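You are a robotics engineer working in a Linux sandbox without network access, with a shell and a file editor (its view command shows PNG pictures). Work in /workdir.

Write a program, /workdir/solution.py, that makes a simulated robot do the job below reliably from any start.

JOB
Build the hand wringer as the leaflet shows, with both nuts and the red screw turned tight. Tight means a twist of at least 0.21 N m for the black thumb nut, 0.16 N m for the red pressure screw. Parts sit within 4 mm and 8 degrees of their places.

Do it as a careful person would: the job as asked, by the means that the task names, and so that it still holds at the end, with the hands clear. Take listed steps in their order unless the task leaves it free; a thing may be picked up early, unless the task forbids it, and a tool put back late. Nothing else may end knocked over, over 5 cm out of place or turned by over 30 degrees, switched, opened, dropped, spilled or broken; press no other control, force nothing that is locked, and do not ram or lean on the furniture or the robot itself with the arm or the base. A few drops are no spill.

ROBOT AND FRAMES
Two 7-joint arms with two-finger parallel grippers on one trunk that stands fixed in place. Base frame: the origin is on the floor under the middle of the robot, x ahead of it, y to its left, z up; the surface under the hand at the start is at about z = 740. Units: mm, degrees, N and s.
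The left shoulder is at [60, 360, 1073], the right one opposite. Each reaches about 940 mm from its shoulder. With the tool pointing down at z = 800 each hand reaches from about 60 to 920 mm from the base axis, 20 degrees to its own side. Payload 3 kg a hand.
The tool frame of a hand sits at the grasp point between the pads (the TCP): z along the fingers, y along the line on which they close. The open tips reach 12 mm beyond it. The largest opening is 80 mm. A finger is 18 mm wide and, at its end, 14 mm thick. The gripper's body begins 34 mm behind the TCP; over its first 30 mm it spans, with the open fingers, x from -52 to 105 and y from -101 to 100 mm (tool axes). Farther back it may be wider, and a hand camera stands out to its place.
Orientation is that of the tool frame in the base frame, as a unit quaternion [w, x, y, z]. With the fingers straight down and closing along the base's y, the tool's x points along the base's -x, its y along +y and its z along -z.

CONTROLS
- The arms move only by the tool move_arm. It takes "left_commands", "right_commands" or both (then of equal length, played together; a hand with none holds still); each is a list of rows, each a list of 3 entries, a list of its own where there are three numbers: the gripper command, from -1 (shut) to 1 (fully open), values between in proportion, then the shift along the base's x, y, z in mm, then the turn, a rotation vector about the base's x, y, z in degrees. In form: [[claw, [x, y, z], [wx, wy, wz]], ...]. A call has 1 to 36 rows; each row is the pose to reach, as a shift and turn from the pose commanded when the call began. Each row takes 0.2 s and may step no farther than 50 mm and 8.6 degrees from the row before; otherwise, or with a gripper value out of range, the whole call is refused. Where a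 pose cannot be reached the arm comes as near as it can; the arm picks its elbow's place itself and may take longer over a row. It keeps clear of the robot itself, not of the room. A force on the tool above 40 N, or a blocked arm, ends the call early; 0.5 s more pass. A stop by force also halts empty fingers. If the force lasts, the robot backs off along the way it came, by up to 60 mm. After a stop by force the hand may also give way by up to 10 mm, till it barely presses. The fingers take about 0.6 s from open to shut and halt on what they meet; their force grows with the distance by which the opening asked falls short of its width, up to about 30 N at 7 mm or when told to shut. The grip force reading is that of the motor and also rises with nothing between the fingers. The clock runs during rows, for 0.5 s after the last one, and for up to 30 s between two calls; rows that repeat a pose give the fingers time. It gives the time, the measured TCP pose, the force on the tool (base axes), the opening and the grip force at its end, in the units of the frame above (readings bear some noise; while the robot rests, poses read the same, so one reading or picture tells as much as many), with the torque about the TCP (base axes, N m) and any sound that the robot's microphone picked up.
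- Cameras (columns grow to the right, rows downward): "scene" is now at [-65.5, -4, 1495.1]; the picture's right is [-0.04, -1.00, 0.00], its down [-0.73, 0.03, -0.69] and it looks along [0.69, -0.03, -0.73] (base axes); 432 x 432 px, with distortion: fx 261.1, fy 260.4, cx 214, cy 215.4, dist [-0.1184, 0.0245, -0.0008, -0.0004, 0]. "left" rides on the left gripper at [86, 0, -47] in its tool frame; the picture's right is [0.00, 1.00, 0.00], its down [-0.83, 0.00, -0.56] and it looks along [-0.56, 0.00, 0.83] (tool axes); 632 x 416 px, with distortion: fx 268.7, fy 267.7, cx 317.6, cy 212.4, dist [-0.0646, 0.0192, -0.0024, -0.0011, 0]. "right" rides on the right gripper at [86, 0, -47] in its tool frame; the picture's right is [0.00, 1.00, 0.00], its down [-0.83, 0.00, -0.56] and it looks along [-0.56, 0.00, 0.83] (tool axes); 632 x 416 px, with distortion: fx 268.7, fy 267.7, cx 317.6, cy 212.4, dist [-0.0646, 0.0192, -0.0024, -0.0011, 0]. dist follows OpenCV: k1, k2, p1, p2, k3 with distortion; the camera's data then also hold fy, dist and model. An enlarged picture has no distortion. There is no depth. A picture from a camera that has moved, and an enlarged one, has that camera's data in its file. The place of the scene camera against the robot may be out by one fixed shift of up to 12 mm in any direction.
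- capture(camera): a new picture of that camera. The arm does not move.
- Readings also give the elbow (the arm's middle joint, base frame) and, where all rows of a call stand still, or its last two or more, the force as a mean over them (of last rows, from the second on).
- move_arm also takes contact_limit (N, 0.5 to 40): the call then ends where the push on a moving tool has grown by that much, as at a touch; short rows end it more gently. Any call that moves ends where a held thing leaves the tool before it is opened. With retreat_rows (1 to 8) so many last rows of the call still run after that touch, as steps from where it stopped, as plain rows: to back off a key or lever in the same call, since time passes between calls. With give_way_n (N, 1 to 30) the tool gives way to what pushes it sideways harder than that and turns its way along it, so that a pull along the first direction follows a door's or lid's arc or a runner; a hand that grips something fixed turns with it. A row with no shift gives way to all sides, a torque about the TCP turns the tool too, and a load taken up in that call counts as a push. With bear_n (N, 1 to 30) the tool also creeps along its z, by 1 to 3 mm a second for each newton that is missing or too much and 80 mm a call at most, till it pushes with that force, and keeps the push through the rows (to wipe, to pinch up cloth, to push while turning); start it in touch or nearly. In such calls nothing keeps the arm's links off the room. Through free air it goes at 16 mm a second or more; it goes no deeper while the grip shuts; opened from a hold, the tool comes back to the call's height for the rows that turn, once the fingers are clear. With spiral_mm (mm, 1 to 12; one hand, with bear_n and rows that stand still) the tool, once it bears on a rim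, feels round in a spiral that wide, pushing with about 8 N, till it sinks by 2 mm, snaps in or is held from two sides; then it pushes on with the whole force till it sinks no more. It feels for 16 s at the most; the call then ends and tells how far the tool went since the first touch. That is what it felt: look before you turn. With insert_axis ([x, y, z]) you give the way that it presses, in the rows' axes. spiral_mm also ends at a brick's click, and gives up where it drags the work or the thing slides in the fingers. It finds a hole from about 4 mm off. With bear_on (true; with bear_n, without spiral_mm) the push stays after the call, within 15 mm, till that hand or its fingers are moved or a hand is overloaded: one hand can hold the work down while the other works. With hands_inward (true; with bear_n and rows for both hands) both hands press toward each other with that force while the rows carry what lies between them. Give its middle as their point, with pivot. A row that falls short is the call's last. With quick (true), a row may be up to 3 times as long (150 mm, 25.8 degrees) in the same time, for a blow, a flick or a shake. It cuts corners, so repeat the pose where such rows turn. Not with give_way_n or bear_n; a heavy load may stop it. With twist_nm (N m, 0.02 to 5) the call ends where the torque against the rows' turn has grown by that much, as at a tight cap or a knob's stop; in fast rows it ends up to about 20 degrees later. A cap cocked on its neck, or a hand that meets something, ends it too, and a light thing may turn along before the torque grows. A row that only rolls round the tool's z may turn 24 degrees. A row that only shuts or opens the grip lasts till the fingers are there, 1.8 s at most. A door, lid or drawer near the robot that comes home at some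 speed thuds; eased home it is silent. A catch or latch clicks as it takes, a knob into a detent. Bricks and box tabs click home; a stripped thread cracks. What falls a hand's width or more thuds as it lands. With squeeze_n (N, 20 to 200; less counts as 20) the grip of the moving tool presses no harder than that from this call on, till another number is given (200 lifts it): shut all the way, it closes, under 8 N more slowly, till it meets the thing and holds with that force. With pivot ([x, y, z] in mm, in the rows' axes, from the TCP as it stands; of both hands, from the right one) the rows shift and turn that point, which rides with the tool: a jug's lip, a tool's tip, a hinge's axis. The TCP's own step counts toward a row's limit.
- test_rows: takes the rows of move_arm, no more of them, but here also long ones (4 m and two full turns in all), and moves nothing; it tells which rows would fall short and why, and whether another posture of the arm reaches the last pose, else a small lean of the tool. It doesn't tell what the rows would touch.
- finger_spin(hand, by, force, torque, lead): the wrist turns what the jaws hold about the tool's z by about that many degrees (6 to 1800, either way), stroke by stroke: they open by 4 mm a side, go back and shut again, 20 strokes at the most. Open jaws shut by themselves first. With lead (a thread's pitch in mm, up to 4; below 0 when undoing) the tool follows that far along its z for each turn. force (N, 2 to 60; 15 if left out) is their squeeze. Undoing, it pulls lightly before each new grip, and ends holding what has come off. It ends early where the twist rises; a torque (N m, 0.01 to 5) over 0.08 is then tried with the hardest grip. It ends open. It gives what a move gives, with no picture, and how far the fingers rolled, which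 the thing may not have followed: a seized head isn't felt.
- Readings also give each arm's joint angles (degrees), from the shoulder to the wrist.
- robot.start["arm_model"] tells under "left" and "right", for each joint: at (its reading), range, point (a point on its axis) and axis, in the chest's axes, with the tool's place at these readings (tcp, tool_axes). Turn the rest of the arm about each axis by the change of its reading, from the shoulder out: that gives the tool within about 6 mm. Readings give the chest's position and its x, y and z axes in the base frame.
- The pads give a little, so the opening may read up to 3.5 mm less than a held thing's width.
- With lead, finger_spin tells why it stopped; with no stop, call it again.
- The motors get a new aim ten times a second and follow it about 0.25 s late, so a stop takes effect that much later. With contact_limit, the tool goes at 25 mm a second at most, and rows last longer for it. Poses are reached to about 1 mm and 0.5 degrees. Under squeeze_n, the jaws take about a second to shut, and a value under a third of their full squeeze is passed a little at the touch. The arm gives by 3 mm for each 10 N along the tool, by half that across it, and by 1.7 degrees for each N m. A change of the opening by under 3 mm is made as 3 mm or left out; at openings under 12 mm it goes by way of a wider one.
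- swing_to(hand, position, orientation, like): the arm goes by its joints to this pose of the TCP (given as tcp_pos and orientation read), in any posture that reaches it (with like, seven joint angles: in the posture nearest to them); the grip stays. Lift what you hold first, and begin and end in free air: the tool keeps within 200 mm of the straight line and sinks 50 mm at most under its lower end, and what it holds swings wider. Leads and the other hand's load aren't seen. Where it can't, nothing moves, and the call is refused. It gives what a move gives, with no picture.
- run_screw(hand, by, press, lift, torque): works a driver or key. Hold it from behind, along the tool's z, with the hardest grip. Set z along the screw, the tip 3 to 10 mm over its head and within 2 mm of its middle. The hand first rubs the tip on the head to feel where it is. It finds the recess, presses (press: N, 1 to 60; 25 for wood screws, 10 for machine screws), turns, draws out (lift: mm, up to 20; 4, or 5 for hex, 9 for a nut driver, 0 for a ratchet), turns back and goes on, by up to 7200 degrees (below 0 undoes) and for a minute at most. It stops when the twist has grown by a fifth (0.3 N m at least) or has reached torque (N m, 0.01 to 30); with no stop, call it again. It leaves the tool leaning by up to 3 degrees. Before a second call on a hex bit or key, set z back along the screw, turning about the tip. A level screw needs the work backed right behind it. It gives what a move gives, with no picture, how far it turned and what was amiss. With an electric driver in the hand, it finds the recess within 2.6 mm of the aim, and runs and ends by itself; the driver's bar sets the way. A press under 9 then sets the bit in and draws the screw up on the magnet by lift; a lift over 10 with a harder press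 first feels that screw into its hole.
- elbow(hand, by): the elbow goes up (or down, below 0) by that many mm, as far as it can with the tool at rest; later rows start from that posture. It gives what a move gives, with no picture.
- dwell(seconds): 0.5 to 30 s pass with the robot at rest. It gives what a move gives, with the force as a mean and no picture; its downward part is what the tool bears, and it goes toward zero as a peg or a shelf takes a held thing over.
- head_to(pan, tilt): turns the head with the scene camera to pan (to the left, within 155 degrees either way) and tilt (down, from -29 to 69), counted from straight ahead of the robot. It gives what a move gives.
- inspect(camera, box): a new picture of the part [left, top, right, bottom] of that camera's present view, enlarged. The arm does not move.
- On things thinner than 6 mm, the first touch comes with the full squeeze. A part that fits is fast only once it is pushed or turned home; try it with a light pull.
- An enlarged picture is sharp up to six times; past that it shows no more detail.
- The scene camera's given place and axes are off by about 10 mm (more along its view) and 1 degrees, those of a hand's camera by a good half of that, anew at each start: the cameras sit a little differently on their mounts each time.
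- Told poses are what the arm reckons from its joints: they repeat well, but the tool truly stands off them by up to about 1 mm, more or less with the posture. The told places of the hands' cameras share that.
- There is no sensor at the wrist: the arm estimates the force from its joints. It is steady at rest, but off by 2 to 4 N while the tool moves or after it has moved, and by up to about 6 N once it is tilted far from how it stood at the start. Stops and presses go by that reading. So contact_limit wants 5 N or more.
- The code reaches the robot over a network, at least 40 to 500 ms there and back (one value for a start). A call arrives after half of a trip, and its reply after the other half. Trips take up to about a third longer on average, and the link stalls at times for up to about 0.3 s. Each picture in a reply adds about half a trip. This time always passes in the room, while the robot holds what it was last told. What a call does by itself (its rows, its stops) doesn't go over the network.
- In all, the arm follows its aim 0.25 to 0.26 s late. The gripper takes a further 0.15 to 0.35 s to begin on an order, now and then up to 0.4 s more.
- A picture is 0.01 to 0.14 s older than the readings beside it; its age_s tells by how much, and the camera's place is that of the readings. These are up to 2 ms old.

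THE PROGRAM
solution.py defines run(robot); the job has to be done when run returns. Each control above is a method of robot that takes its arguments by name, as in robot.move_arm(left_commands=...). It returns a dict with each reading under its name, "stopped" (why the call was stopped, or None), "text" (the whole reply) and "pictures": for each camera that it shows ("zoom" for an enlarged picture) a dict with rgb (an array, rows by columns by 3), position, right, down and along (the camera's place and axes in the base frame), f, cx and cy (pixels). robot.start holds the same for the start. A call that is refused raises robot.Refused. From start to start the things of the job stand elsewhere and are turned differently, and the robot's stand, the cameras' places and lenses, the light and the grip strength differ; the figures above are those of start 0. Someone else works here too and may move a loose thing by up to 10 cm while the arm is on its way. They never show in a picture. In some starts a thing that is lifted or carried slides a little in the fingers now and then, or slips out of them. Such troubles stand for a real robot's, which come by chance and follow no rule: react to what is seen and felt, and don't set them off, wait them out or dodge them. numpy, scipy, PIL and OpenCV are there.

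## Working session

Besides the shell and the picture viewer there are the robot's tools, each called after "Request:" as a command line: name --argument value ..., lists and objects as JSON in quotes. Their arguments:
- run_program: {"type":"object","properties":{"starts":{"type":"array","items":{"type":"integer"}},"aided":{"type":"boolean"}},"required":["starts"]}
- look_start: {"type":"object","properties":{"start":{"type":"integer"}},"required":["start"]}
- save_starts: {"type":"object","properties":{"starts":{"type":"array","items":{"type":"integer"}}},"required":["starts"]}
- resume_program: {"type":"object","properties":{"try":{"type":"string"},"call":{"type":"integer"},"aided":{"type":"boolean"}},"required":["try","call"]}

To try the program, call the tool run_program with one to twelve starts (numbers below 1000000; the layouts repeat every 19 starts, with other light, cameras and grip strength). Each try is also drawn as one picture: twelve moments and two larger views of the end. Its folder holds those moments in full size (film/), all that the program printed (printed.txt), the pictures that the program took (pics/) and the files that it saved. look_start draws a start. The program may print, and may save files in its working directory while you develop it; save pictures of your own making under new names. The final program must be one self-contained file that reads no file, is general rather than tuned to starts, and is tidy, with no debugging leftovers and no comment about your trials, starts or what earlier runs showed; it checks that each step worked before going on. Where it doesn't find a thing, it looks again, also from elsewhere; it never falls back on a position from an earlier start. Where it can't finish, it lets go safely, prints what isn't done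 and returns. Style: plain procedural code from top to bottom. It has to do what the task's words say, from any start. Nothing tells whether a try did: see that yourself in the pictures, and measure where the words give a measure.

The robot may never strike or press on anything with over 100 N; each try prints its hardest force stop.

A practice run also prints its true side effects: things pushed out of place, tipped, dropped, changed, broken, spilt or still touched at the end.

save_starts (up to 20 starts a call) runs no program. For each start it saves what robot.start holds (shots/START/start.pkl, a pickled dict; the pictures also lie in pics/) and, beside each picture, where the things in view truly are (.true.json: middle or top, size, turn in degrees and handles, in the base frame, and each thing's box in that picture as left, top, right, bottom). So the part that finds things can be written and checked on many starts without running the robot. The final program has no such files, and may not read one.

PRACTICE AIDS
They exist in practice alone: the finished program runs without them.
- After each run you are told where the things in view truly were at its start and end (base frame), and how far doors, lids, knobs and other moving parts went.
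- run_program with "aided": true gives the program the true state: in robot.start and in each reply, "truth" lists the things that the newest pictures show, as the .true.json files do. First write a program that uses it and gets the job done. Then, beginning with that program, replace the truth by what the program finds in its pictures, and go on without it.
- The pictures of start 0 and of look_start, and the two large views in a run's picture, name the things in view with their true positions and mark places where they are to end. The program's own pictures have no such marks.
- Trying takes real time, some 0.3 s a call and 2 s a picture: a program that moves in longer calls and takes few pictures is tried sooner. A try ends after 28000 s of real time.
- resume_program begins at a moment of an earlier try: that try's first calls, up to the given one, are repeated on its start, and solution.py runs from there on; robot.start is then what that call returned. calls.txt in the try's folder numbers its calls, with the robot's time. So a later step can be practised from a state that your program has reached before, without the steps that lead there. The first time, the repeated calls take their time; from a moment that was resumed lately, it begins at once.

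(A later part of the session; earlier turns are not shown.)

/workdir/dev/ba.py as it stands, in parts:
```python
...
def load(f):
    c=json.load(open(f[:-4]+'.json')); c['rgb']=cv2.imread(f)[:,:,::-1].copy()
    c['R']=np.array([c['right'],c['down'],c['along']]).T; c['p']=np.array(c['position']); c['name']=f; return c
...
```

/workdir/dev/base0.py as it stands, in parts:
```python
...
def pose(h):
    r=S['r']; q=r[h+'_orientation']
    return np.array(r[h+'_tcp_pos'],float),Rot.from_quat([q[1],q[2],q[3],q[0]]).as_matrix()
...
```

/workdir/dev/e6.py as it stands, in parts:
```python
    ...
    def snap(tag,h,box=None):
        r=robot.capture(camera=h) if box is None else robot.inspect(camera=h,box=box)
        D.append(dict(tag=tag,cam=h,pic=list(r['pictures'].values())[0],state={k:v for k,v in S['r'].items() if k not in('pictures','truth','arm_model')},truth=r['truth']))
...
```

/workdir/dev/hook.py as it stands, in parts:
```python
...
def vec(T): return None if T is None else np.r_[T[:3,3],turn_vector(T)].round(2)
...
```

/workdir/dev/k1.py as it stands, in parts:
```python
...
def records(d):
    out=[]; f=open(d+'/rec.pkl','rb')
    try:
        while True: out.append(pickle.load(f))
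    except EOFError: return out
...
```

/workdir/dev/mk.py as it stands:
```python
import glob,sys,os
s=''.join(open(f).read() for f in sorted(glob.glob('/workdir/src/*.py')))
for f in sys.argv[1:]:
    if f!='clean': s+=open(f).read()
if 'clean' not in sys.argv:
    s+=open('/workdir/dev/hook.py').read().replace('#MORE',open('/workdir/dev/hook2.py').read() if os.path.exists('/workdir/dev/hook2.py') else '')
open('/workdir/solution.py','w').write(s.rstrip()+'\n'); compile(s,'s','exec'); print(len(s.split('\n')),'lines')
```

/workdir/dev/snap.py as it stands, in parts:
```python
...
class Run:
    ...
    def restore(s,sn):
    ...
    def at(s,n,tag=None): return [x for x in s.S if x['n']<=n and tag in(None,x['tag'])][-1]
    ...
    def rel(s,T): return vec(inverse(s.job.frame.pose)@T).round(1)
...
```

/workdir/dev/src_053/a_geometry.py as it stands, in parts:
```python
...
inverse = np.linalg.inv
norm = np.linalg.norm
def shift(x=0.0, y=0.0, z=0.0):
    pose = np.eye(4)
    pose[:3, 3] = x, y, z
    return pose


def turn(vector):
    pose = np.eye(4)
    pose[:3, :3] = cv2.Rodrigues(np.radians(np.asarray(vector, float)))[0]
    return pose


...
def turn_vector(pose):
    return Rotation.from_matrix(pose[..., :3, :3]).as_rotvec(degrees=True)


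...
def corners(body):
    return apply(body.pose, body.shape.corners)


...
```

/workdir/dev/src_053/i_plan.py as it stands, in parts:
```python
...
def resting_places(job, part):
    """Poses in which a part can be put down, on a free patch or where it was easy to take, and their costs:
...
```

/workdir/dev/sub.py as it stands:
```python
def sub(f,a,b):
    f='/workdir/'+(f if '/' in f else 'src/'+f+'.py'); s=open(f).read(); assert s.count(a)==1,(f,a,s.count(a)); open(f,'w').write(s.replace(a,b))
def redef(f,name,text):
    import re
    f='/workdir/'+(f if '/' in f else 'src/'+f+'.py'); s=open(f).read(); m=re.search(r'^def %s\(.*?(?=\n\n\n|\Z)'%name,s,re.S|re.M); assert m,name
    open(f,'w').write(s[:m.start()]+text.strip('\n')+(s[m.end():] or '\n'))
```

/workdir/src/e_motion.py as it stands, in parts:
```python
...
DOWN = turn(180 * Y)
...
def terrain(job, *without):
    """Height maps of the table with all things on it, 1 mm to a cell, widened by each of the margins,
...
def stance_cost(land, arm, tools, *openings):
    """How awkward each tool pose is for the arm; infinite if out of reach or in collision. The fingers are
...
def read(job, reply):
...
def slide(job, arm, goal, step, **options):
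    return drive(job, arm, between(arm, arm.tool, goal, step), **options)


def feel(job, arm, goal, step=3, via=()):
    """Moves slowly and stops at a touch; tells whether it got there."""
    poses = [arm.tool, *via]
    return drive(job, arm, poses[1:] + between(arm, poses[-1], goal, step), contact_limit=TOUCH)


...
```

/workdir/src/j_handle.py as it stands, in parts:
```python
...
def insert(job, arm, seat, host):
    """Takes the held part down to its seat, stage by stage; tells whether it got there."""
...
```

```bash
cd /workdir && export OMP_NUM_THREADS=1 && python3 - <<'E'
import sys
sys.path.insert(0,'dev')
from sub import sub
sub('j_handle',"""        tools = goals @ inverse(arm.hold)
        stances = stance_cost(terrain(job, part), arm, tools, arm.gap + 8)
""","""        land, tools = terrain(job, part), goals @ inverse(arm.hold)
        # Where the hand has no room at the very bottom, it will do to let go a little higher up.
        stances = np.minimum(stance_cost(land, arm, tools, arm.gap + 8),
                             30 + stance_cost(land, arm, shift(z=12) @ tools))
""")
sub('j_handle',"np.argmin(costs + stances.clip(0, 35) + over * ways)","np.argmin(costs + stances.clip(0, 70) + over * ways)")
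sub('j_handle',"""            feel(job, arm, shift(z=job.board.pose[2, 3] - corners(part)[:, 2].min()) @ arm.tool, 5)
""","""            bottom = corners(part)[:, 2].min()
            slide(job, arm, shift(z=job.board.pose[2, 3] - bottom) @ arm.tool, 3, contact_limit=14)
""")
E
python3 dev/mk.py; cat > /tmp/t4.py <<'E'
exec(open('/workdir/dev/snap.py').read())
r0=Run('053_start512'); sn=r0.at(886,'plan'); job,part,arm=r0.restore(sn)
R=records('/workdir/runs/055_start512'); S=pickle.load(open('/workdir/runs/055_start512/snaps.pkl','rb'))
print([(s['n'],s['tag']) for s in S][:12])
for n,over in ((17,1),):
    sn=[s for s in S if s['tag']=='measure'][0]; job,part,arm=r0.restore(sn); arm=job.arms[1]; part=arm.held
    for label_,hold in (('planned',arm.hold),('measured',inverse(shift(-9.8,0.4,47.1)@turn(np.array([-0.8,-131.2,2.2]))@np.eye(4))),('measured2',shift(-9.8,0.4,47.1)@turn(np.array([-0.8,-131.2,2.2])))):
        print(label_,vec(hold).round(1))
        goals,costs=resting_places(job,part); costs=costs.clip(0,30)
        land,tools=terrain(job,part),goals@inverse(hold)
        s0=stance_cost(land,arm,tools,arm.gap+8); s12=stance_cost(land,arm,shift(z=12)@tools)
        turns = norm(turn_vector(tools @ inverse(arm.tool)), axis=1)
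        ways = norm((tools - arm.tool)[:, :2, 3], axis=1) / 15 + turns / 8
        print(np.isfinite(s0).sum(),np.isfinite(s12).sum(),len(s0))
        for o in (0,1):
          for nm,st in (('old',s0.clip(0,35)),('new',np.minimum(s0,30+s12).clip(0,70))):
            tot=costs+st+o*ways
            for b in np.argsort(tot)[:2]: print(o,nm,b,tot[b].round(1),costs[b].round(1),s0[b].round(1),s12[b].round(1),ways[b].round(1),r0.rel(tools[b])[:3],tools[b][:3,2].round(2))
E
python3 /tmp/t4.py
```

```text
2049 lines
[(2, 'look'), (6, 'plan'), (6, 'grasp'), (17, 'measure'), (49, 'look'), (58, 'everywhere'), (76, 'look'), (80, 'plan'), (80, 'grasp'), (89, 'measure'), (92, 'measure'), (95, 'measure')]
planned [ 39.6   0.  -23.2   0.  -51.4   0. ]
3 6 216
0 old 200 24.3 18.1 6.2 3.7 0.0 [-117.2 -312.4   27.6] [-0.28 -0.49 -0.82]
0 old 196 24.5 18.1 6.4 2.8 16.6 [-117.2 -287.5   27.6] [-0.28  0.49 -0.82]
0 new 200 24.3 18.1 6.2 3.7 0.0 [-117.2 -312.4   27.6] [-0.28 -0.49 -0.82]
0 new 196 24.5 18.1 6.4 2.8 16.6 [-117.2 -287.5   27.6] [-0.28  0.49 -0.82]
1 old 200 24.3 18.1 6.2 3.7 0.0 [-117.2 -312.4   27.6] [-0.28 -0.49 -0.82]
1 old 196 41.1 18.1 6.4 2.8 16.6 [-117.2 -287.5   27.6] [-0.28  0.49 -0.82]
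1 new 200 24.3 18.1 6.2 3.7 0.0 [-117.2 -312.4   27.6] [-0.28 -0.49 -0.82]
1 new 196 41.1 18.1 6.4 2.8 16.6 [-117.2 -287.5   27.6] [-0.28  0.49 -0.82]
measured [-41.9   1.1  23.7   0.8 131.2  -2.2]
0 0 216
0 old 108 47.4 12.4 inf inf 22.5 [ -98.2 -299.6   27.4] [-0.86 -0.02  0.51]
0 old 109 47.7 12.7 inf inf 23.4 [-100.  -293.7   27.4] [-0.73 -0.45  0.51]
0 new 108 82.4 12.4 inf inf 22.5 [ -98.2 -299.6   27.4] [-0.86 -0.02  0.51]
0 new 109 82.7 12.7 inf inf 23.4 [-100.  -293.7   27.4] [-0.73 -0.45  0.51]
1 old 118 69.2 13.4 inf inf 20.8 [-103.8 -310.    27.4] [-0.45  0.73  0.51]
1 old 119 69.3 12.7 inf inf 21.6 [ -99.6 -305.5   27.4] [-0.76  0.41  0.51]
1 new 118 104.2 13.4 inf inf 20.8 [-103.8 -310.    27.4] [-0.45  0.73  0.51]
1 new 119 104.3 12.7 inf inf 21.6 [ -99.6 -305.5   27.4] [-0.76  0.41  0.51]
measured2 [  -9.8    0.4   47.1   -0.8 -131.2    2.2]
84 84 216
0 old 108 13.6 12.4 1.2 1.2 17.3 [-130.5 -298.8   50.6] [-0.39 -0.03 -0.92]
0 old 109 13.9 12.7 1.2 1.2 20.0 [-128.3 -309.2   50.6] [-0.32 -0.23 -0.92]
0 new 108 13.6 12.4 1.2 1.2 17.3 [-130.5 -298.8   50.6] [-0.39 -0.03 -0.92]
0 new 109 13.9 12.7 1.2 1.2 20.0 [-128.3 -309.2   50.6] [-0.32 -0.23 -0.92]
1 old 213 26.5 17.1 0.5 0.5 8.8 [-109.  -267.    50.1] [-0.03  0.02 -1.  ]
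1 old 189 26.6 15.8 1.3 1.2 9.5 [-109.  -272.2   51.2] [-0.03  0.19 -0.98]
1 new 213 26.5 17.1 0.5 0.5 8.8 [-109.  -267.    50.1] [-0.03  0.02 -1.  ]
1 new 189 26.6 15.8 1.3 1.2 9.5 [-109.  -272.2   51.2] [-0.03  0.19 -0.98]
```

```bash
cd /workdir && export OMP_NUM_THREADS=1 && python3 - <<'E'
s=open('/tmp/t4.py').read()
a=s.index("(('planned'"); b=s.index(":\n",a)
s=s[:a]+"(('measured',inverse(shift(-9.8,0.4,47.1)@turn(np.array([-0.8,-131.2,2.2]))@DOWN)),)"+s[b:]
s=s.replace('[:2]:','[:4]:')
open('/tmp/t4.py','w').write(s)
E
python3 /tmp/t4.py
```

```text
[(2, 'look'), (6, 'plan'), (6, 'grasp'), (17, 'measure'), (49, 'look'), (58, 'everywhere'), (76, 'look'), (80, 'plan'), (80, 'grasp'), (89, 'measure'), (92, 'measure'), (95, 'measure')]
measured [ 41.9   1.1 -23.7   1.8 -48.8   0.7]
0 5 216
0 old 108 47.4 12.4 inf inf 16.9 [ -98.2 -299.6   27.4] [ 0.86  0.02 -0.51]
0 old 109 47.7 12.7 inf inf 20.8 [-100.  -293.7   27.4] [ 0.73  0.45 -0.51]
0 old 119 47.7 12.7 inf inf 13.1 [ -99.6 -305.5   27.4] [ 0.76 -0.41 -0.51]
0 old 110 48.4 13.4 inf inf 24.0 [-104.5 -289.5   27.3] [ 0.41  0.76 -0.51]
0 new 196 51.0 18.1 inf 2.9 16.5 [-118.5 -286.1   30.8] [-0.32  0.51 -0.8 ]
0 new 195 52.2 17.1 inf 5.1 20.5 [-110.4 -283.7   30.8] [-0.02  0.6  -0.8 ]
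0 new 199 52.3 18.8 inf 3.5 4.0 [-123.9 -308.4   30.7] [-0.51 -0.32 -0.8 ]
0 new 197 52.5 18.8 inf 3.7 12.4 [-124.3 -292.2   30.8] [-0.54  0.28 -0.8 ]
1 old 176 53.5 16.8 inf inf 1.6 [-117.  -312.7   28.9] [-0.35 -0.65 -0.68]
1 old 116 53.5 15.3 inf inf 3.3 [-115.6 -310.4   27.4] [-0.41 -0.76 -0.51]
1 old 200 53.6 18.1 inf inf 0.5 [-117.8 -314.2   30.7] [-0.28 -0.54 -0.8 ]
1 old 117 54.9 14.3 inf inf 5.5 [-109.7 -311.8   27.4] [ 0.02 -0.86 -0.51]
1 new 199 56.3 18.8 inf 3.5 4.0 [-123.9 -308.4   30.7] [-0.51 -0.32 -0.8 ]
1 new 198 60.8 19.1 inf 3.4 8.3 [-126.3 -300.3   30.8] [-0.6  -0.02 -0.8 ]
1 new 197 64.9 18.8 inf 3.7 12.4 [-124.3 -292.2   30.8] [-0.54  0.28 -0.8 ]
1 new 196 67.5 18.1 inf 2.9 16.5 [-118.5 -286.1   30.8] [-0.32  0.51 -0.8 ]
```

```bash
cd /workdir && python3 dev/mk.py clean && awk 'length>120' solution.py; python3 -m pyflakes solution.py 2>&1 | head; python3 -c "import ast;ast.parse(open('solution.py').read())"; grep -n -i -E "truth|open\(|pickle|print\(|start [0-9]|trial[s ]? |debug" solution.py | grep -v "trial = \|trials = \|\[trial\]" | head -20; head -30 solution.py; rm -rf dev/src_056; cp -r src dev/src_056; cp solution.py dev/solution_056.py
```

```text
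1955 lines
python3.13: No module named pyflakes
542:    """How well the pictures confirm a trial pose of a part, less what speaks against its lying there."""
574:    return best_of(refine(pictures, part, others, trial.pose, (10, 7, 4, 2.5, 1.5)) for trial in trials)
1639:        return max(overlap(trial, known(job, part), 1) for trial in trials)
1946:        print('Stopped:', trouble)
1954:    print('Not done: ' + ', '.join(missing) if missing else 'The wringer is built.')
"""Builds the hand wringer with two arms.

Every thing is modelled as a few convex solids and located by fitting its outline to pictures.
Each part is looked at, picked up, measured again over the frame, eased into its place and checked.
Units are mm and degrees; a pose is a 4 x 4 matrix.
"""
from contextlib import suppress
from itertools import cycle, permutations, product
from types import SimpleNamespace as Record

import cv2
import numpy as np
from scipy import linalg, ndimage
from scipy.spatial import ConvexHull
from scipy.spatial.transform import Rotation

# ---------------------------------------------------------------- poses

X, Y, Z = np.eye(3)
inverse = np.linalg.inv
norm = np.linalg.norm


def shift(x=0.0, y=0.0, z=0.0):
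    pose = np.eye(4)
    pose[:3, 3] = x, y, z
    return pose


def turn(vector):
```

Request:
run_program --starts '[520,521,522,523,524,525,526,527,528,529,530,531]' --aided false

```text
start 520: the program ran to its end; ended at 1822 s after 830 calls; force stops 0; side effects: none; picture: runs/056_start520/film.png
truly, at the start (base frame, mm): drip gutter middle [475.0, -385.0, 761.0], turned 0.0 degrees; crank roller middle [394.0, 28.0, 765.0], turned -90.0 degrees; plain roller middle [475.0, 276.0, 770.0], turned 0.0 degrees; bearing block middle [650.0, 450.0, 764.0], turned -90.0 degrees; red spring middle [650.0, 330.0, 761.0], turned -90.0 degrees; apron board middle [470.0, 365.0, 759.0], turned 0.0 degrees; bearing block middle [650.0, 390.0, 764.0], turned -90.0 degrees; red spring middle [650.0, 275.0, 761.0], turned -90.0 degrees; apron board middle [470.0, 447.0, 759.0], turned 0.0 degrees; black pressure beam middle [475.0, -210.0, 761.0], turned 0.0 degrees; green top bar middle [475.0, -292.0, 766.0], turned 0.0 degrees; black thumb nut middle [667.0, -216.0, 756.0], turned 8.0 degrees; black thumb nut middle [660.0, -162.0, 756.0], turned 169.0 degrees; red pressure screw middle [628.0, -409.0, 769.0], turned 87.0 degrees; wringer frame middle [565.0, 50.0, 860.0], turned -90.0 degrees; wringer leaflet middle [802.0, -298.0, 873.0], turned -89.0 degrees
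truly, at the end (base frame, mm): drip gutter middle [565.0, 51.0, 772.0], turned 90.0 degrees; crank roller middle [565.0, 12.0, 805.0], turned -90.0 degrees; plain roller middle [566.0, 50.0, 869.0], turned 90.0 degrees; bearing block middle [565.0, 178.0, 889.0], turned 90.0 degrees; red spring middle [564.0, 178.0, 906.0], turned 85.0 degrees; apron board middle [626.0, 49.0, 838.0], turned -90.0 degrees; bearing block middle [564.0, -77.0, 889.0], turned -90.0 degrees; red spring middle [563.0, -78.0, 906.0], turned -136.0 degrees; apron board middle [502.0, 50.0, 838.0], turned -90.0 degrees; black pressure beam middle [565.0, 51.0, 925.0], turned 90.0 degrees; green top bar middle [564.0, 49.0, 956.0], turned 90.0 degrees; black thumb nut middle [542.0, -78.0, 968.0], turned 174.0 degrees; black thumb nut middle [588.0, 178.0, 968.0], turned 84.0 degrees; red pressure screw middle [564.0, 49.0, 964.0], turned 22.0 degrees; screw holder middle [645.0, -380.0, 769.0], turned -90.0 degrees
The wringer is built.

start 521: the program ran to its end; ended at 2015 s after 844 calls; force stops 0; side effects: none; picture: runs/056_start521/film.png
truly, at the start (base frame, mm): drip gutter middle [425.0, -335.0, 761.0], turned 0.0 degrees; crank roller middle [344.0, 78.0, 765.0], turned -90.0 degrees; plain roller middle [425.0, 326.0, 770.0], turned 0.0 degrees; bearing block middle [614.0, 530.0, 764.0], turned 88.0 degrees; red spring middle [600.0, 380.0, 761.0], turned -90.0 degrees; apron board middle [420.0, 415.0, 759.0], turned 0.0 degrees; bearing block middle [600.0, 440.0, 764.0], turned -90.0 degrees; red spring middle [600.0, 325.0, 761.0], turned -90.0 degrees; apron board middle [420.0, 497.0, 759.0], turned 0.0 degrees; black pressure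 beam middle [425.0, -160.0, 761.0], turned 0.0 degrees; green top bar middle [425.0, -242.0, 766.0], turned 0.0 degrees; black thumb nut middle [600.0, -180.0, 756.0], turned -90.0 degrees; black thumb nut middle [600.0, -240.0, 756.0], turned -90.0 degrees; red pressure screw middle [586.0, -388.0, 769.0], turned -65.0 degrees; screw holder middle [595.0, -330.0, 769.0], turned -90.0 degrees; wringer leaflet middle [783.0, -207.0, 873.0], turned -80.0 degrees
truly, at the end (base frame, mm): drip gutter middle [515.0, 100.0, 772.0], turned 90.0 degrees; crank roller middle [515.0, 63.0, 805.0], turned -90.0 degrees; plain roller middle [516.0, 100.0, 869.0], turned 90.0 degrees; bearing block middle [516.0, 228.0, 890.0], turned -90.0 degrees; red spring middle [516.0, 228.0, 907.0], turned 56.0 degrees; apron board middle [454.0, 100.0, 838.0], turned -90.0 degrees; bearing block middle [515.0, -28.0, 889.0], turned -90.0 degrees; red spring middle [515.0, -28.0, 906.0], turned -154.0 degrees; apron board middle [576.0, 99.0, 838.0], turned -90.0 degrees; black pressure beam middle [514.0, 100.0, 925.0], turned 90.0 degrees; green top bar middle [514.0, 99.0, 956.0], turned 90.0 degrees; black thumb nut middle [537.0, 228.0, 968.0], turned -29.0 degrees; black thumb nut middle [492.0, -28.0, 968.0], turned -41.0 degrees; red pressure screw middle [514.0, 99.0, 964.0], turned 0.0 degrees; screw holder middle [595.0, -330.0, 769.0], turned -90.0 degrees
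The wringer is built.

start 522: the program ran to its end; ended at 1821 s after 844 calls; force stops 0; side effects: none; picture: runs/056_start522/film.png
truly, at the start (base frame, mm): drip gutter middle [475.0, -385.0, 761.0], turned 0.0 degrees; crank roller middle [394.0, 28.0, 765.0], turned -90.0 degrees; plain roller middle [475.0, 276.0, 770.0], turned 0.0 degrees; bearing block middle [650.0, 450.0, 764.0], turned -90.0 degrees; red spring middle [623.0, 536.0, 750.0], turned -4.0 degrees; apron board middle [470.0, 365.0, 759.0], turned 0.0 degrees; bearing block middle [650.0, 390.0, 764.0], turned -90.0 degrees; red spring middle [650.0, 275.0, 761.0], turned -90.0 degrees; apron board middle [470.0, 447.0, 759.0], turned 0.0 degrees; black pressure beam middle [475.0, -210.0, 761.0], turned 0.0 degrees; green top bar middle [475.0, -292.0, 766.0], turned 0.0 degrees; black thumb nut middle [659.0, -156.0, 756.0], turned 89.0 degrees; black thumb nut middle [650.0, -290.0, 756.0], turned -90.0 degrees; red pressure screw middle [645.0, -380.0, 784.0], turned -90.0 degrees; wringer frame middle [565.0, 50.0, 860.0], turned -90.0 degrees; screw holder middle [645.0, -380.0, 769.0], turned -90.0 degrees
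truly, at the end (base frame, mm): drip gutter middle [565.0, 50.0, 772.0], turned 90.0 degrees; crank roller middle [566.0, 13.0, 805.0], turned -90.0 degrees; plain roller middle [564.0, 50.0, 869.0], turned 90.0 degrees; bearing block middle [566.0, 178.0, 890.0], turned 90.0 degrees; red spring middle [566.0, 178.0, 907.0], turned -80.0 degrees; apron board middle [626.0, 49.0, 838.0], turned -90.0 degrees; bearing block middle [566.0, -77.0, 890.0], turned -90.0 degrees; red spring middle [565.0, -77.0, 907.0], turned -108.0 degrees; apron board middle [502.0, 51.0, 838.0], turned -90.0 degrees; black pressure beam middle [565.0, 50.0, 925.0], turned 90.0 degrees; green top bar middle [564.0, 50.0, 956.0], turned 90.0 degrees; black thumb nut middle [587.0, 178.0, 968.0], turned 118.0 degrees; black thumb nut middle [543.0, -78.0, 968.0], turned -58.0 degrees; red pressure screw middle [564.0, 50.0, 964.0], turned -13.0 degrees; screw holder middle [645.0, -380.0, 769.0], turned -90.0 degrees
The wringer is built.

start 523: the program ran to its end; ended at 2462 s after 1001 calls; force stops 0; side effects: none; picture: runs/056_start523/film.png
truly, at the start (base frame, mm): drip gutter middle [475.0, -485.0, 761.0], turned 0.0 degrees; crank roller middle [394.0, -72.0, 765.0], turned -90.0 degrees; plain roller middle [475.0, 176.0, 770.0], turned 0.0 degrees; bearing block middle [653.0, 376.0, 764.0], turned -77.0 degrees; red spring middle [650.0, 230.0, 761.0], turned -90.0 degrees; apron board middle [470.0, 265.0, 759.0], turned 0.0 degrees; bearing block middle [650.0, 290.0, 764.0], turned -90.0 degrees; red spring middle [650.0, 175.0, 761.0], turned -90.0 degrees; apron board middle [470.0, 347.0, 759.0], turned 0.0 degrees; black pressure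 beam middle [422.0, -307.0, 761.0], turned 174.0 degrees; green top bar middle [475.0, -392.0, 766.0], turned 0.0 degrees; black thumb nut middle [657.0, -392.0, 756.0], turned -34.0 degrees; black thumb nut middle [655.0, -283.0, 756.0], turned 93.0 degrees; red pressure screw middle [645.0, -480.0, 784.0], turned -90.0 degrees; screw holder middle [645.0, -480.0, 769.0], turned -90.0 degrees; wringer frame middle [565.0, -50.0, 860.0], turned -90.0 degrees
truly, at the end (base frame, mm): drip gutter middle [564.0, -50.0, 772.0], turned 90.0 degrees; crank roller middle [561.0, -88.0, 806.0], turned -90.0 degrees; plain roller middle [565.0, -50.0, 869.0], turned 90.0 degrees; bearing block middle [566.0, -178.0, 890.0], turned -90.0 degrees; red spring middle [567.0, -177.0, 907.0], turned -65.0 degrees; apron board middle [502.0, -50.0, 838.0], turned -90.0 degrees; bearing block middle [565.0, 78.0, 890.0], turned 91.0 degrees; red spring middle [565.0, 78.0, 907.0], turned 111.0 degrees; apron board middle [627.0, -50.0, 838.0], turned -90.0 degrees; black pressure beam middle [565.0, -50.0, 925.0], turned -90.0 degrees; green top bar middle [565.0, -49.0, 956.0], turned 90.0 degrees; black thumb nut middle [657.0, -392.0, 756.0], turned -34.0 degrees; black thumb nut middle [729.0, -368.0, 748.0], turned 28.0 degrees; red pressure screw middle [645.0, -480.0, 784.0], turned -90.0 degrees; screw holder middle [645.0, -480.0, 769.0], turned -90.0 degrees
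Stopped: the thumb nut would not go into its place
Not done: thumb nut, thumb nut, pressure screw, turning the crank straight down

start 524: the program ran to its end; ended at 2125 s after 816 calls; force stops 0; side effects: none; picture: runs/056_start524/film.png
truly, at the start (base frame, mm): drip gutter middle [475.0, -385.0, 761.0], turned 0.0 degrees; crank roller middle [394.0, 28.0, 765.0], turned -90.0 degrees; plain roller middle [475.0, 276.0, 770.0], turned 0.0 degrees; bearing block middle [679.0, 467.0, 764.0], turned -113.0 degrees; red spring middle [650.0, 330.0, 761.0], turned -90.0 degrees; apron board middle [470.0, 365.0, 759.0], turned 0.0 degrees; bearing block middle [650.0, 390.0, 764.0], turned -90.0 degrees; red spring middle [650.0, 275.0, 761.0], turned -90.0 degrees; apron board middle [470.0, 447.0, 759.0], turned 0.0 degrees; black pressure beam middle [475.0, -210.0, 761.0], turned 0.0 degrees; green top bar middle [475.0, -292.0, 766.0], turned 0.0 degrees; black thumb nut middle [653.0, -269.0, 756.0], turned -91.0 degrees; black thumb nut middle [649.0, -315.0, 756.0], turned 174.0 degrees; red pressure screw middle [621.0, -351.0, 769.0], turned 22.0 degrees; wringer frame middle [565.0, 50.0, 860.0], turned -90.0 degrees; screw holder middle [645.0, -380.0, 769.0], turned -90.0 degrees
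truly, at the end (base frame, mm): drip gutter middle [564.0, 50.0, 772.0], turned 90.0 degrees; crank roller middle [565.0, 12.0, 805.0], turned -90.0 degrees; plain roller middle [566.0, 50.0, 869.0], turned 90.0 degrees; bearing block middle [565.0, 178.0, 889.0], turned 90.0 degrees; red spring middle [563.0, -78.0, 906.0], turned -84.0 degrees; apron board middle [503.0, 50.0, 838.0], turned -90.0 degrees; bearing block middle [564.0, -78.0, 889.0], turned -90.0 degrees; red spring middle [564.0, 178.0, 906.0], turned 61.0 degrees; apron board middle [626.0, 49.0, 838.0], turned -90.0 degrees; black pressure beam middle [564.0, 50.0, 925.0], turned 90.0 degrees; green top bar middle [565.0, 50.0, 956.0], turned 90.0 degrees; black thumb nut middle [588.0, 178.0, 968.0], turned -37.0 degrees; black thumb nut middle [542.0, -78.0, 968.0], turned -159.0 degrees; red pressure screw middle [565.0, 50.0, 964.0], turned 1.0 degrees; screw holder middle [645.0, -380.0, 769.0], turned -90.0 degrees
The wringer is built.

start 525: the program ran to its end; ended at 1969 s after 830 calls; force stops 0; side effects: none; picture: runs/056_start525/film.png
truly, at the start (base frame, mm): drip gutter middle [425.0, -485.0, 761.0], turned 0.0 degrees; crank roller middle [344.0, -72.0, 765.0], turned -90.0 degrees; plain roller middle [425.0, 176.0, 770.0], turned 0.0 degrees; bearing block middle [600.0, 350.0, 764.0], turned -90.0 degrees; red spring middle [600.0, 230.0, 761.0], turned -90.0 degrees; apron board middle [420.0, 265.0, 759.0], turned 0.0 degrees; bearing block middle [600.0, 290.0, 764.0], turned -90.0 degrees; red spring middle [600.0, 175.0, 761.0], turned -90.0 degrees; apron board middle [420.0, 347.0, 759.0], turned 0.0 degrees; black pressure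 beam middle [425.0, -310.0, 761.0], turned 0.0 degrees; green top bar middle [425.0, -392.0, 766.0], turned 0.0 degrees; black thumb nut middle [603.0, -275.0, 756.0], turned -9.0 degrees; black thumb nut middle [607.0, -418.0, 756.0], turned 175.0 degrees; red pressure screw middle [595.0, -480.0, 784.0], turned -90.0 degrees; wringer frame middle [515.0, -50.0, 860.0], turned -90.0 degrees; screw holder middle [595.0, -480.0, 769.0], turned -90.0 degrees
truly, at the end (base frame, mm): drip gutter middle [515.0, -50.0, 772.0], turned 90.0 degrees; crank roller middle [517.0, -87.0, 805.0], turned -90.0 degrees; plain roller middle [514.0, -49.0, 869.0], turned 90.0 degrees; bearing block middle [515.0, 78.0, 889.0], turned 90.0 degrees; red spring middle [515.0, -178.0, 906.0], turned -70.0 degrees; apron board middle [453.0, -49.0, 838.0], turned -90.0 degrees; bearing block middle [515.0, -178.0, 889.0], turned -90.0 degrees; red spring middle [515.0, 78.0, 906.0], turned -121.0 degrees; apron board middle [576.0, -49.0, 838.0], turned -90.0 degrees; black pressure beam middle [516.0, -50.0, 925.0], turned 90.0 degrees; green top bar middle [516.0, -50.0, 956.0], turned 90.0 degrees; black thumb nut middle [492.0, -178.0, 968.0], turned -163.0 degrees; black thumb nut middle [538.0, 78.0, 968.0], turned -129.0 degrees; red pressure screw middle [516.0, -50.0, 964.0], turned 0.0 degrees; screw holder middle [595.0, -480.0, 769.0], turned -90.0 degrees
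The wringer is built.

start 526: the program ran to its end; ended at 2205 s after 994 calls; force stops 0; side effects: none; picture: runs/056_start526/film.png
truly, at the start (base frame, mm): drip gutter middle [425.0, -485.0, 761.0], turned 0.0 degrees; crank roller middle [344.0, -72.0, 765.0], turned -90.0 degrees; plain roller middle [425.0, 176.0, 770.0], turned 0.0 degrees; bearing block middle [600.0, 350.0, 764.0], turned -90.0 degrees; red spring middle [600.0, 230.0, 761.0], turned -90.0 degrees; apron board middle [420.0, 265.0, 759.0], turned 0.0 degrees; bearing block middle [600.0, 290.0, 764.0], turned -90.0 degrees; red spring middle [600.0, 175.0, 761.0], turned -90.0 degrees; apron board middle [420.0, 347.0, 759.0], turned 0.0 degrees; black pressure beam middle [425.0, -310.0, 761.0], turned 0.0 degrees; green top bar middle [425.0, -392.0, 766.0], turned 0.0 degrees; black thumb nut middle [607.0, -261.0, 756.0], turned -63.0 degrees; black thumb nut middle [600.0, -390.0, 756.0], turned -90.0 degrees; red pressure screw middle [595.0, -480.0, 784.0], turned -90.0 degrees; wringer leaflet middle [761.0, -422.0, 873.0], turned -91.0 degrees; screw holder middle [595.0, -480.0, 769.0], turned -90.0 degrees
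truly, at the end (base frame, mm): drip gutter middle [515.0, -50.0, 772.0], turned 90.0 degrees; crank roller middle [516.0, -87.0, 805.0], turned -90.0 degrees; plain roller middle [516.0, -50.0, 869.0], turned 90.0 degrees; bearing block middle [516.0, 78.0, 890.0], turned 90.0 degrees; red spring middle [516.0, -177.0, 907.0], turned -15.0 degrees; apron board middle [454.0, -50.0, 838.0], turned -90.0 degrees; bearing block middle [516.0, -178.0, 890.0], turned -90.0 degrees; red spring middle [517.0, 78.0, 907.0], turned -124.0 degrees; apron board middle [576.0, -51.0, 838.0], turned -90.0 degrees; black pressure beam middle [515.0, -49.0, 925.0], turned 90.0 degrees; green top bar middle [517.0, -50.0, 956.0], turned 90.0 degrees; black thumb nut middle [538.0, 78.0, 968.0], turned 176.0 degrees; black thumb nut middle [493.0, -178.0, 968.0], turned 153.0 degrees; red pressure screw middle [517.0, -50.0, 964.0], turned -1.0 degrees; screw holder middle [595.0, -480.0, 769.0], turned -90.0 degrees
The wringer is built.

start 527: the program ran to its end; ended at 2082 s after 952 calls; force stops 0; side effects: none; picture: runs/056_start527/film.png
truly, at the start (base frame, mm): drip gutter middle [525.0, -435.0, 761.0], turned 0.0 degrees; crank roller middle [444.0, -22.0, 765.0], turned -90.0 degrees; plain roller middle [525.0, 226.0, 770.0], turned 0.0 degrees; bearing block middle [751.0, 443.0, 758.0], turned 169.0 degrees; red spring middle [690.0, 419.0, 761.0], turned 163.0 degrees; apron board middle [520.0, 315.0, 759.0], turned 0.0 degrees; bearing block middle [700.0, 340.0, 764.0], turned -90.0 degrees; red spring middle [700.0, 225.0, 761.0], turned -90.0 degrees; apron board middle [520.0, 397.0, 759.0], turned 0.0 degrees; black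 pressure beam middle [480.0, -254.0, 761.0], turned -178.0 degrees; green top bar middle [525.0, -342.0, 766.0], turned 0.0 degrees; black thumb nut middle [700.0, -280.0, 756.0], turned -90.0 degrees; black thumb nut middle [700.0, -340.0, 756.0], turned -90.0 degrees; red pressure screw middle [670.0, -539.0, 753.0], turned -8.0 degrees; screw holder middle [695.0, -430.0, 769.0], turned -90.0 degrees; wringer leaflet middle [876.0, -378.0, 873.0], turned -92.0 degrees
truly, at the end (base frame, mm): drip gutter middle [615.0, 1.0, 772.0], turned 90.0 degrees; crank roller middle [615.0, -37.0, 805.0], turned -90.0 degrees; plain roller middle [616.0, 1.0, 869.0], turned 90.0 degrees; bearing block middle [614.0, 128.0, 889.0], turned 90.0 degrees; red spring middle [613.0, -128.0, 906.0], turned 170.0 degrees; apron board middle [677.0, 0.0, 838.0], turned -90.0 degrees; bearing block middle [615.0, -128.0, 889.0], turned -90.0 degrees; red spring middle [613.0, 129.0, 906.0], turned 61.0 degrees; apron board middle [553.0, 0.0, 838.0], turned -90.0 degrees; black pressure beam middle [615.0, 1.0, 925.0], turned -90.0 degrees; green top bar middle [616.0, 0.0, 956.0], turned 90.0 degrees; black thumb nut middle [637.0, 129.0, 968.0], turned 134.0 degrees; black thumb nut middle [593.0, -127.0, 968.0], turned 137.0 degrees; red pressure screw middle [616.0, 0.0, 964.0], turned 144.0 degrees; screw holder middle [695.0, -430.0, 769.0], turned -90.0 degrees
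The wringer is built.

start 528: the program ran to its end; ended at 2103 s after 1014 calls; force stops 0; side effects: none; picture: runs/056_start528/film.png
truly, at the start (base frame, mm): drip gutter middle [425.0, -435.0, 761.0], turned 0.0 degrees; crank roller middle [344.0, -22.0, 765.0], turned -90.0 degrees; plain roller middle [425.0, 226.0, 770.0], turned 0.0 degrees; bearing block middle [600.0, 400.0, 764.0], turned -90.0 degrees; red spring middle [600.0, 280.0, 761.0], turned -90.0 degrees; apron board middle [420.0, 315.0, 759.0], turned 0.0 degrees; bearing block middle [600.0, 340.0, 764.0], turned -90.0 degrees; red spring middle [600.0, 225.0, 761.0], turned -90.0 degrees; apron board middle [420.0, 397.0, 759.0], turned 0.0 degrees; black pressure beam middle [403.0, -270.0, 761.0], turned 180.0 degrees; green top bar middle [425.0, -342.0, 766.0], turned 0.0 degrees; black thumb nut middle [543.0, -208.0, 756.0], turned 131.0 degrees; black thumb nut middle [600.0, -340.0, 756.0], turned -90.0 degrees; red pressure screw middle [581.0, -482.0, 775.0], turned 4.0 degrees; wringer frame middle [515.0, 0.0, 860.0], turned -90.0 degrees; blue work board middle [450.0, -20.0, 747.0], turned -90.0 degrees
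truly, at the end (base frame, mm): drip gutter middle [515.0, 0.0, 772.0], turned 90.0 degrees; crank roller middle [516.0, -38.0, 805.0], turned -90.0 degrees; plain roller middle [514.0, 0.0, 869.0], turned 90.0 degrees; bearing block middle [516.0, -128.0, 890.0], turned -90.0 degrees; red spring middle [515.0, -127.0, 907.0], turned -79.0 degrees; apron board middle [576.0, 0.0, 838.0], turned -90.0 degrees; bearing block middle [516.0, 128.0, 889.0], turned 90.0 degrees; red spring middle [516.0, 128.0, 906.0], turned -144.0 degrees; apron board middle [453.0, 0.0, 838.0], turned -90.0 degrees; black pressure beam middle [516.0, 1.0, 925.0], turned -90.0 degrees; green top bar middle [515.0, 0.0, 956.0], turned 90.0 degrees; black thumb nut middle [492.0, -128.0, 968.0], turned -113.0 degrees; black thumb nut middle [537.0, 128.0, 968.0], turned -51.0 degrees; red pressure screw middle [515.0, 0.0, 964.0], turned 81.0 degrees; screw holder middle [596.0, -429.0, 769.0], turned -90.0 degrees
The wringer is built.

start 529: the program ran to its end; ended at 1898 s after 855 calls; force stops 0; side effects: none; picture: runs/056_start529/film.png
truly, at the start (base frame, mm): drip gutter middle [425.0, -435.0, 761.0], turned 0.0 degrees; crank roller middle [344.0, -22.0, 765.0], turned -90.0 degrees; plain roller middle [425.0, 226.0, 770.0], turned 0.0 degrees; bearing block middle [600.0, 400.0, 764.0], turned -90.0 degrees; red spring middle [600.0, 280.0, 761.0], turned -90.0 degrees; apron board middle [420.0, 315.0, 759.0], turned 0.0 degrees; bearing block middle [600.0, 340.0, 764.0], turned -90.0 degrees; red spring middle [600.0, 225.0, 761.0], turned -90.0 degrees; apron board middle [420.0, 397.0, 759.0], turned 0.0 degrees; black pressure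 beam middle [425.0, -260.0, 761.0], turned 0.0 degrees; green top bar middle [425.0, -342.0, 766.0], turned 0.0 degrees; black thumb nut middle [599.0, -291.0, 756.0], turned -105.0 degrees; black thumb nut middle [600.0, -340.0, 756.0], turned -90.0 degrees; red pressure screw middle [582.0, -462.0, 769.0], turned 83.0 degrees; screw holder middle [595.0, -430.0, 769.0], turned -90.0 degrees; wringer leaflet middle [818.0, -285.0, 873.0], turned -90.0 degrees
truly, at the end (base frame, mm): drip gutter middle [515.0, 0.0, 772.0], turned 90.0 degrees; crank roller middle [516.0, -36.0, 805.0], turned -90.0 degrees; plain roller middle [516.0, 0.0, 869.0], turned 90.0 degrees; bearing block middle [516.0, 128.0, 890.0], turned 90.0 degrees; red spring middle [515.0, -128.0, 906.0], turned -83.0 degrees; apron board middle [576.0, 0.0, 838.0], turned -90.0 degrees; bearing block middle [516.0, -128.0, 889.0], turned -90.0 degrees; red spring middle [516.0, 128.0, 907.0], turned -130.0 degrees; apron board middle [454.0, 0.0, 838.0], turned -90.0 degrees; black pressure beam middle [515.0, 1.0, 925.0], turned 90.0 degrees; green top bar middle [516.0, 0.0, 956.0], turned 90.0 degrees; black thumb nut middle [538.0, 128.0, 968.0], turned -77.0 degrees; black thumb nut middle [493.0, -128.0, 968.0], turned -62.0 degrees; red pressure screw middle [516.0, 0.0, 964.0], turned 57.0 degrees; screw holder middle [595.0, -430.0, 769.0], turned -90.0 degrees
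The wringer is built.

start 530: the program ran to its end; ended at 1711 s after 799 calls; force stops 0; side effects: none; picture: runs/056_start530/film.png
truly, at the start (base frame, mm): drip gutter middle [575.0, -385.0, 761.0], turned 0.0 degrees; crank roller middle [494.0, 28.0, 765.0], turned -90.0 degrees; plain roller middle [575.0, 276.0, 770.0], turned 0.0 degrees; bearing block middle [750.0, 450.0, 764.0], turned -90.0 degrees; red spring middle [750.0, 330.0, 761.0], turned -90.0 degrees; apron board middle [570.0, 365.0, 759.0], turned 0.0 degrees; bearing block middle [750.0, 390.0, 764.0], turned -90.0 degrees; red spring middle [750.0, 275.0, 761.0], turned -90.0 degrees; apron board middle [570.0, 447.0, 759.0], turned 0.0 degrees; black pressure beam middle [575.0, -210.0, 761.0], turned 0.0 degrees; green top bar middle [575.0, -292.0, 766.0], turned 0.0 degrees; black thumb nut middle [764.0, -187.0, 756.0], turned -96.0 degrees; black thumb nut middle [751.0, -242.0, 756.0], turned -55.0 degrees; red pressure screw middle [745.0, -380.0, 784.0], turned -90.0 degrees; wringer frame middle [665.0, 50.0, 860.0], turned -90.0 degrees; blue work board middle [600.0, 30.0, 747.0], turned -90.0 degrees
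truly, at the end (base frame, mm): drip gutter middle [664.0, 50.0, 772.0], turned 90.0 degrees; crank roller middle [661.0, 12.0, 806.0], turned -90.0 degrees; plain roller middle [664.0, 50.0, 869.0], turned 90.0 degrees; bearing block middle [665.0, -78.0, 890.0], turned -90.0 degrees; red spring middle [750.0, 330.0, 761.0], turned -90.0 degrees; apron board middle [604.0, 50.0, 838.0], turned -90.0 degrees; bearing block middle [719.0, 261.0, 764.0], turned 174.0 degrees; red spring middle [751.0, 275.0, 761.0], turned -90.0 degrees; apron board middle [727.0, 49.0, 838.0], turned -90.0 degrees; black pressure beam middle [575.0, -210.0, 761.0], turned 0.0 degrees; green top bar middle [575.0, -292.0, 766.0], turned 0.0 degrees; black thumb nut middle [764.0, -187.0, 756.0], turned -96.0 degrees; black thumb nut middle [751.0, -242.0, 756.0], turned -55.0 degrees; red pressure screw middle [745.0, -380.0, 784.0], turned -90.0 degrees
Stopped: the bearing block would not go into its place
Not done: bearing block, red spring, red spring, pressure beam, top bar, thumb nut, thumb nut, pressure screw, turning the crank straight down

start 531: the program ran to its end; ended at 1818 s after 865 calls; force stops 0; side effects: none; picture: runs/056_start531/film.png
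truly, at the start (base frame, mm): drip gutter middle [475.0, -385.0, 761.0], turned 0.0 degrees; crank roller middle [394.0, 28.0, 765.0], turned -90.0 degrees; plain roller middle [475.0, 276.0, 770.0], turned 0.0 degrees; bearing block middle [671.0, 468.0, 764.0], turned 43.0 degrees; red spring middle [650.0, 330.0, 761.0], turned -90.0 degrees; apron board middle [470.0, 365.0, 759.0], turned 0.0 degrees; bearing block middle [650.0, 390.0, 764.0], turned -90.0 degrees; red spring middle [650.0, 275.0, 761.0], turned -90.0 degrees; apron board middle [470.0, 447.0, 759.0], turned 0.0 degrees; black pressure beam middle [409.0, -214.0, 761.0], turned 177.0 degrees; green top bar middle [475.0, -292.0, 766.0], turned 0.0 degrees; black thumb nut middle [650.0, -230.0, 756.0], turned -90.0 degrees; black thumb nut middle [648.0, -181.0, 756.0], turned -28.0 degrees; red pressure screw middle [639.0, -424.0, 773.0], turned 90.0 degrees; wringer leaflet middle [822.0, -332.0, 873.0], turned -98.0 degrees; screw holder middle [645.0, -379.0, 769.0], turned -89.0 degrees
truly, at the end (base frame, mm): drip gutter middle [565.0, 50.0, 772.0], turned 90.0 degrees; crank roller middle [565.0, 12.0, 805.0], turned -90.0 degrees; plain roller middle [566.0, 51.0, 869.0], turned 90.0 degrees; bearing block middle [565.0, 178.0, 889.0], turned -90.0 degrees; red spring middle [563.0, -78.0, 906.0], turned -83.0 degrees; apron board middle [503.0, 50.0, 838.0], turned -90.0 degrees; bearing block middle [565.0, -77.0, 889.0], turned -90.0 degrees; red spring middle [564.0, 178.0, 906.0], turned 67.0 degrees; apron board middle [627.0, 50.0, 838.0], turned -90.0 degrees; black pressure beam middle [565.0, 50.0, 925.0], turned -90.0 degrees; green top bar middle [564.0, 50.0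, 956.0], turned 90.0 degrees; black thumb nut middle [543.0, -78.0, 968.0], turned 103.0 degrees; black thumb nut middle [588.0, 178.0, 968.0], turned 147.0 degrees; red pressure screw middle [564.0, 50.0, 964.0], turned -26.0 degrees; screw holder middle [645.0, -378.0, 769.0], turned -90.0 degrees
The wringer is built.
```

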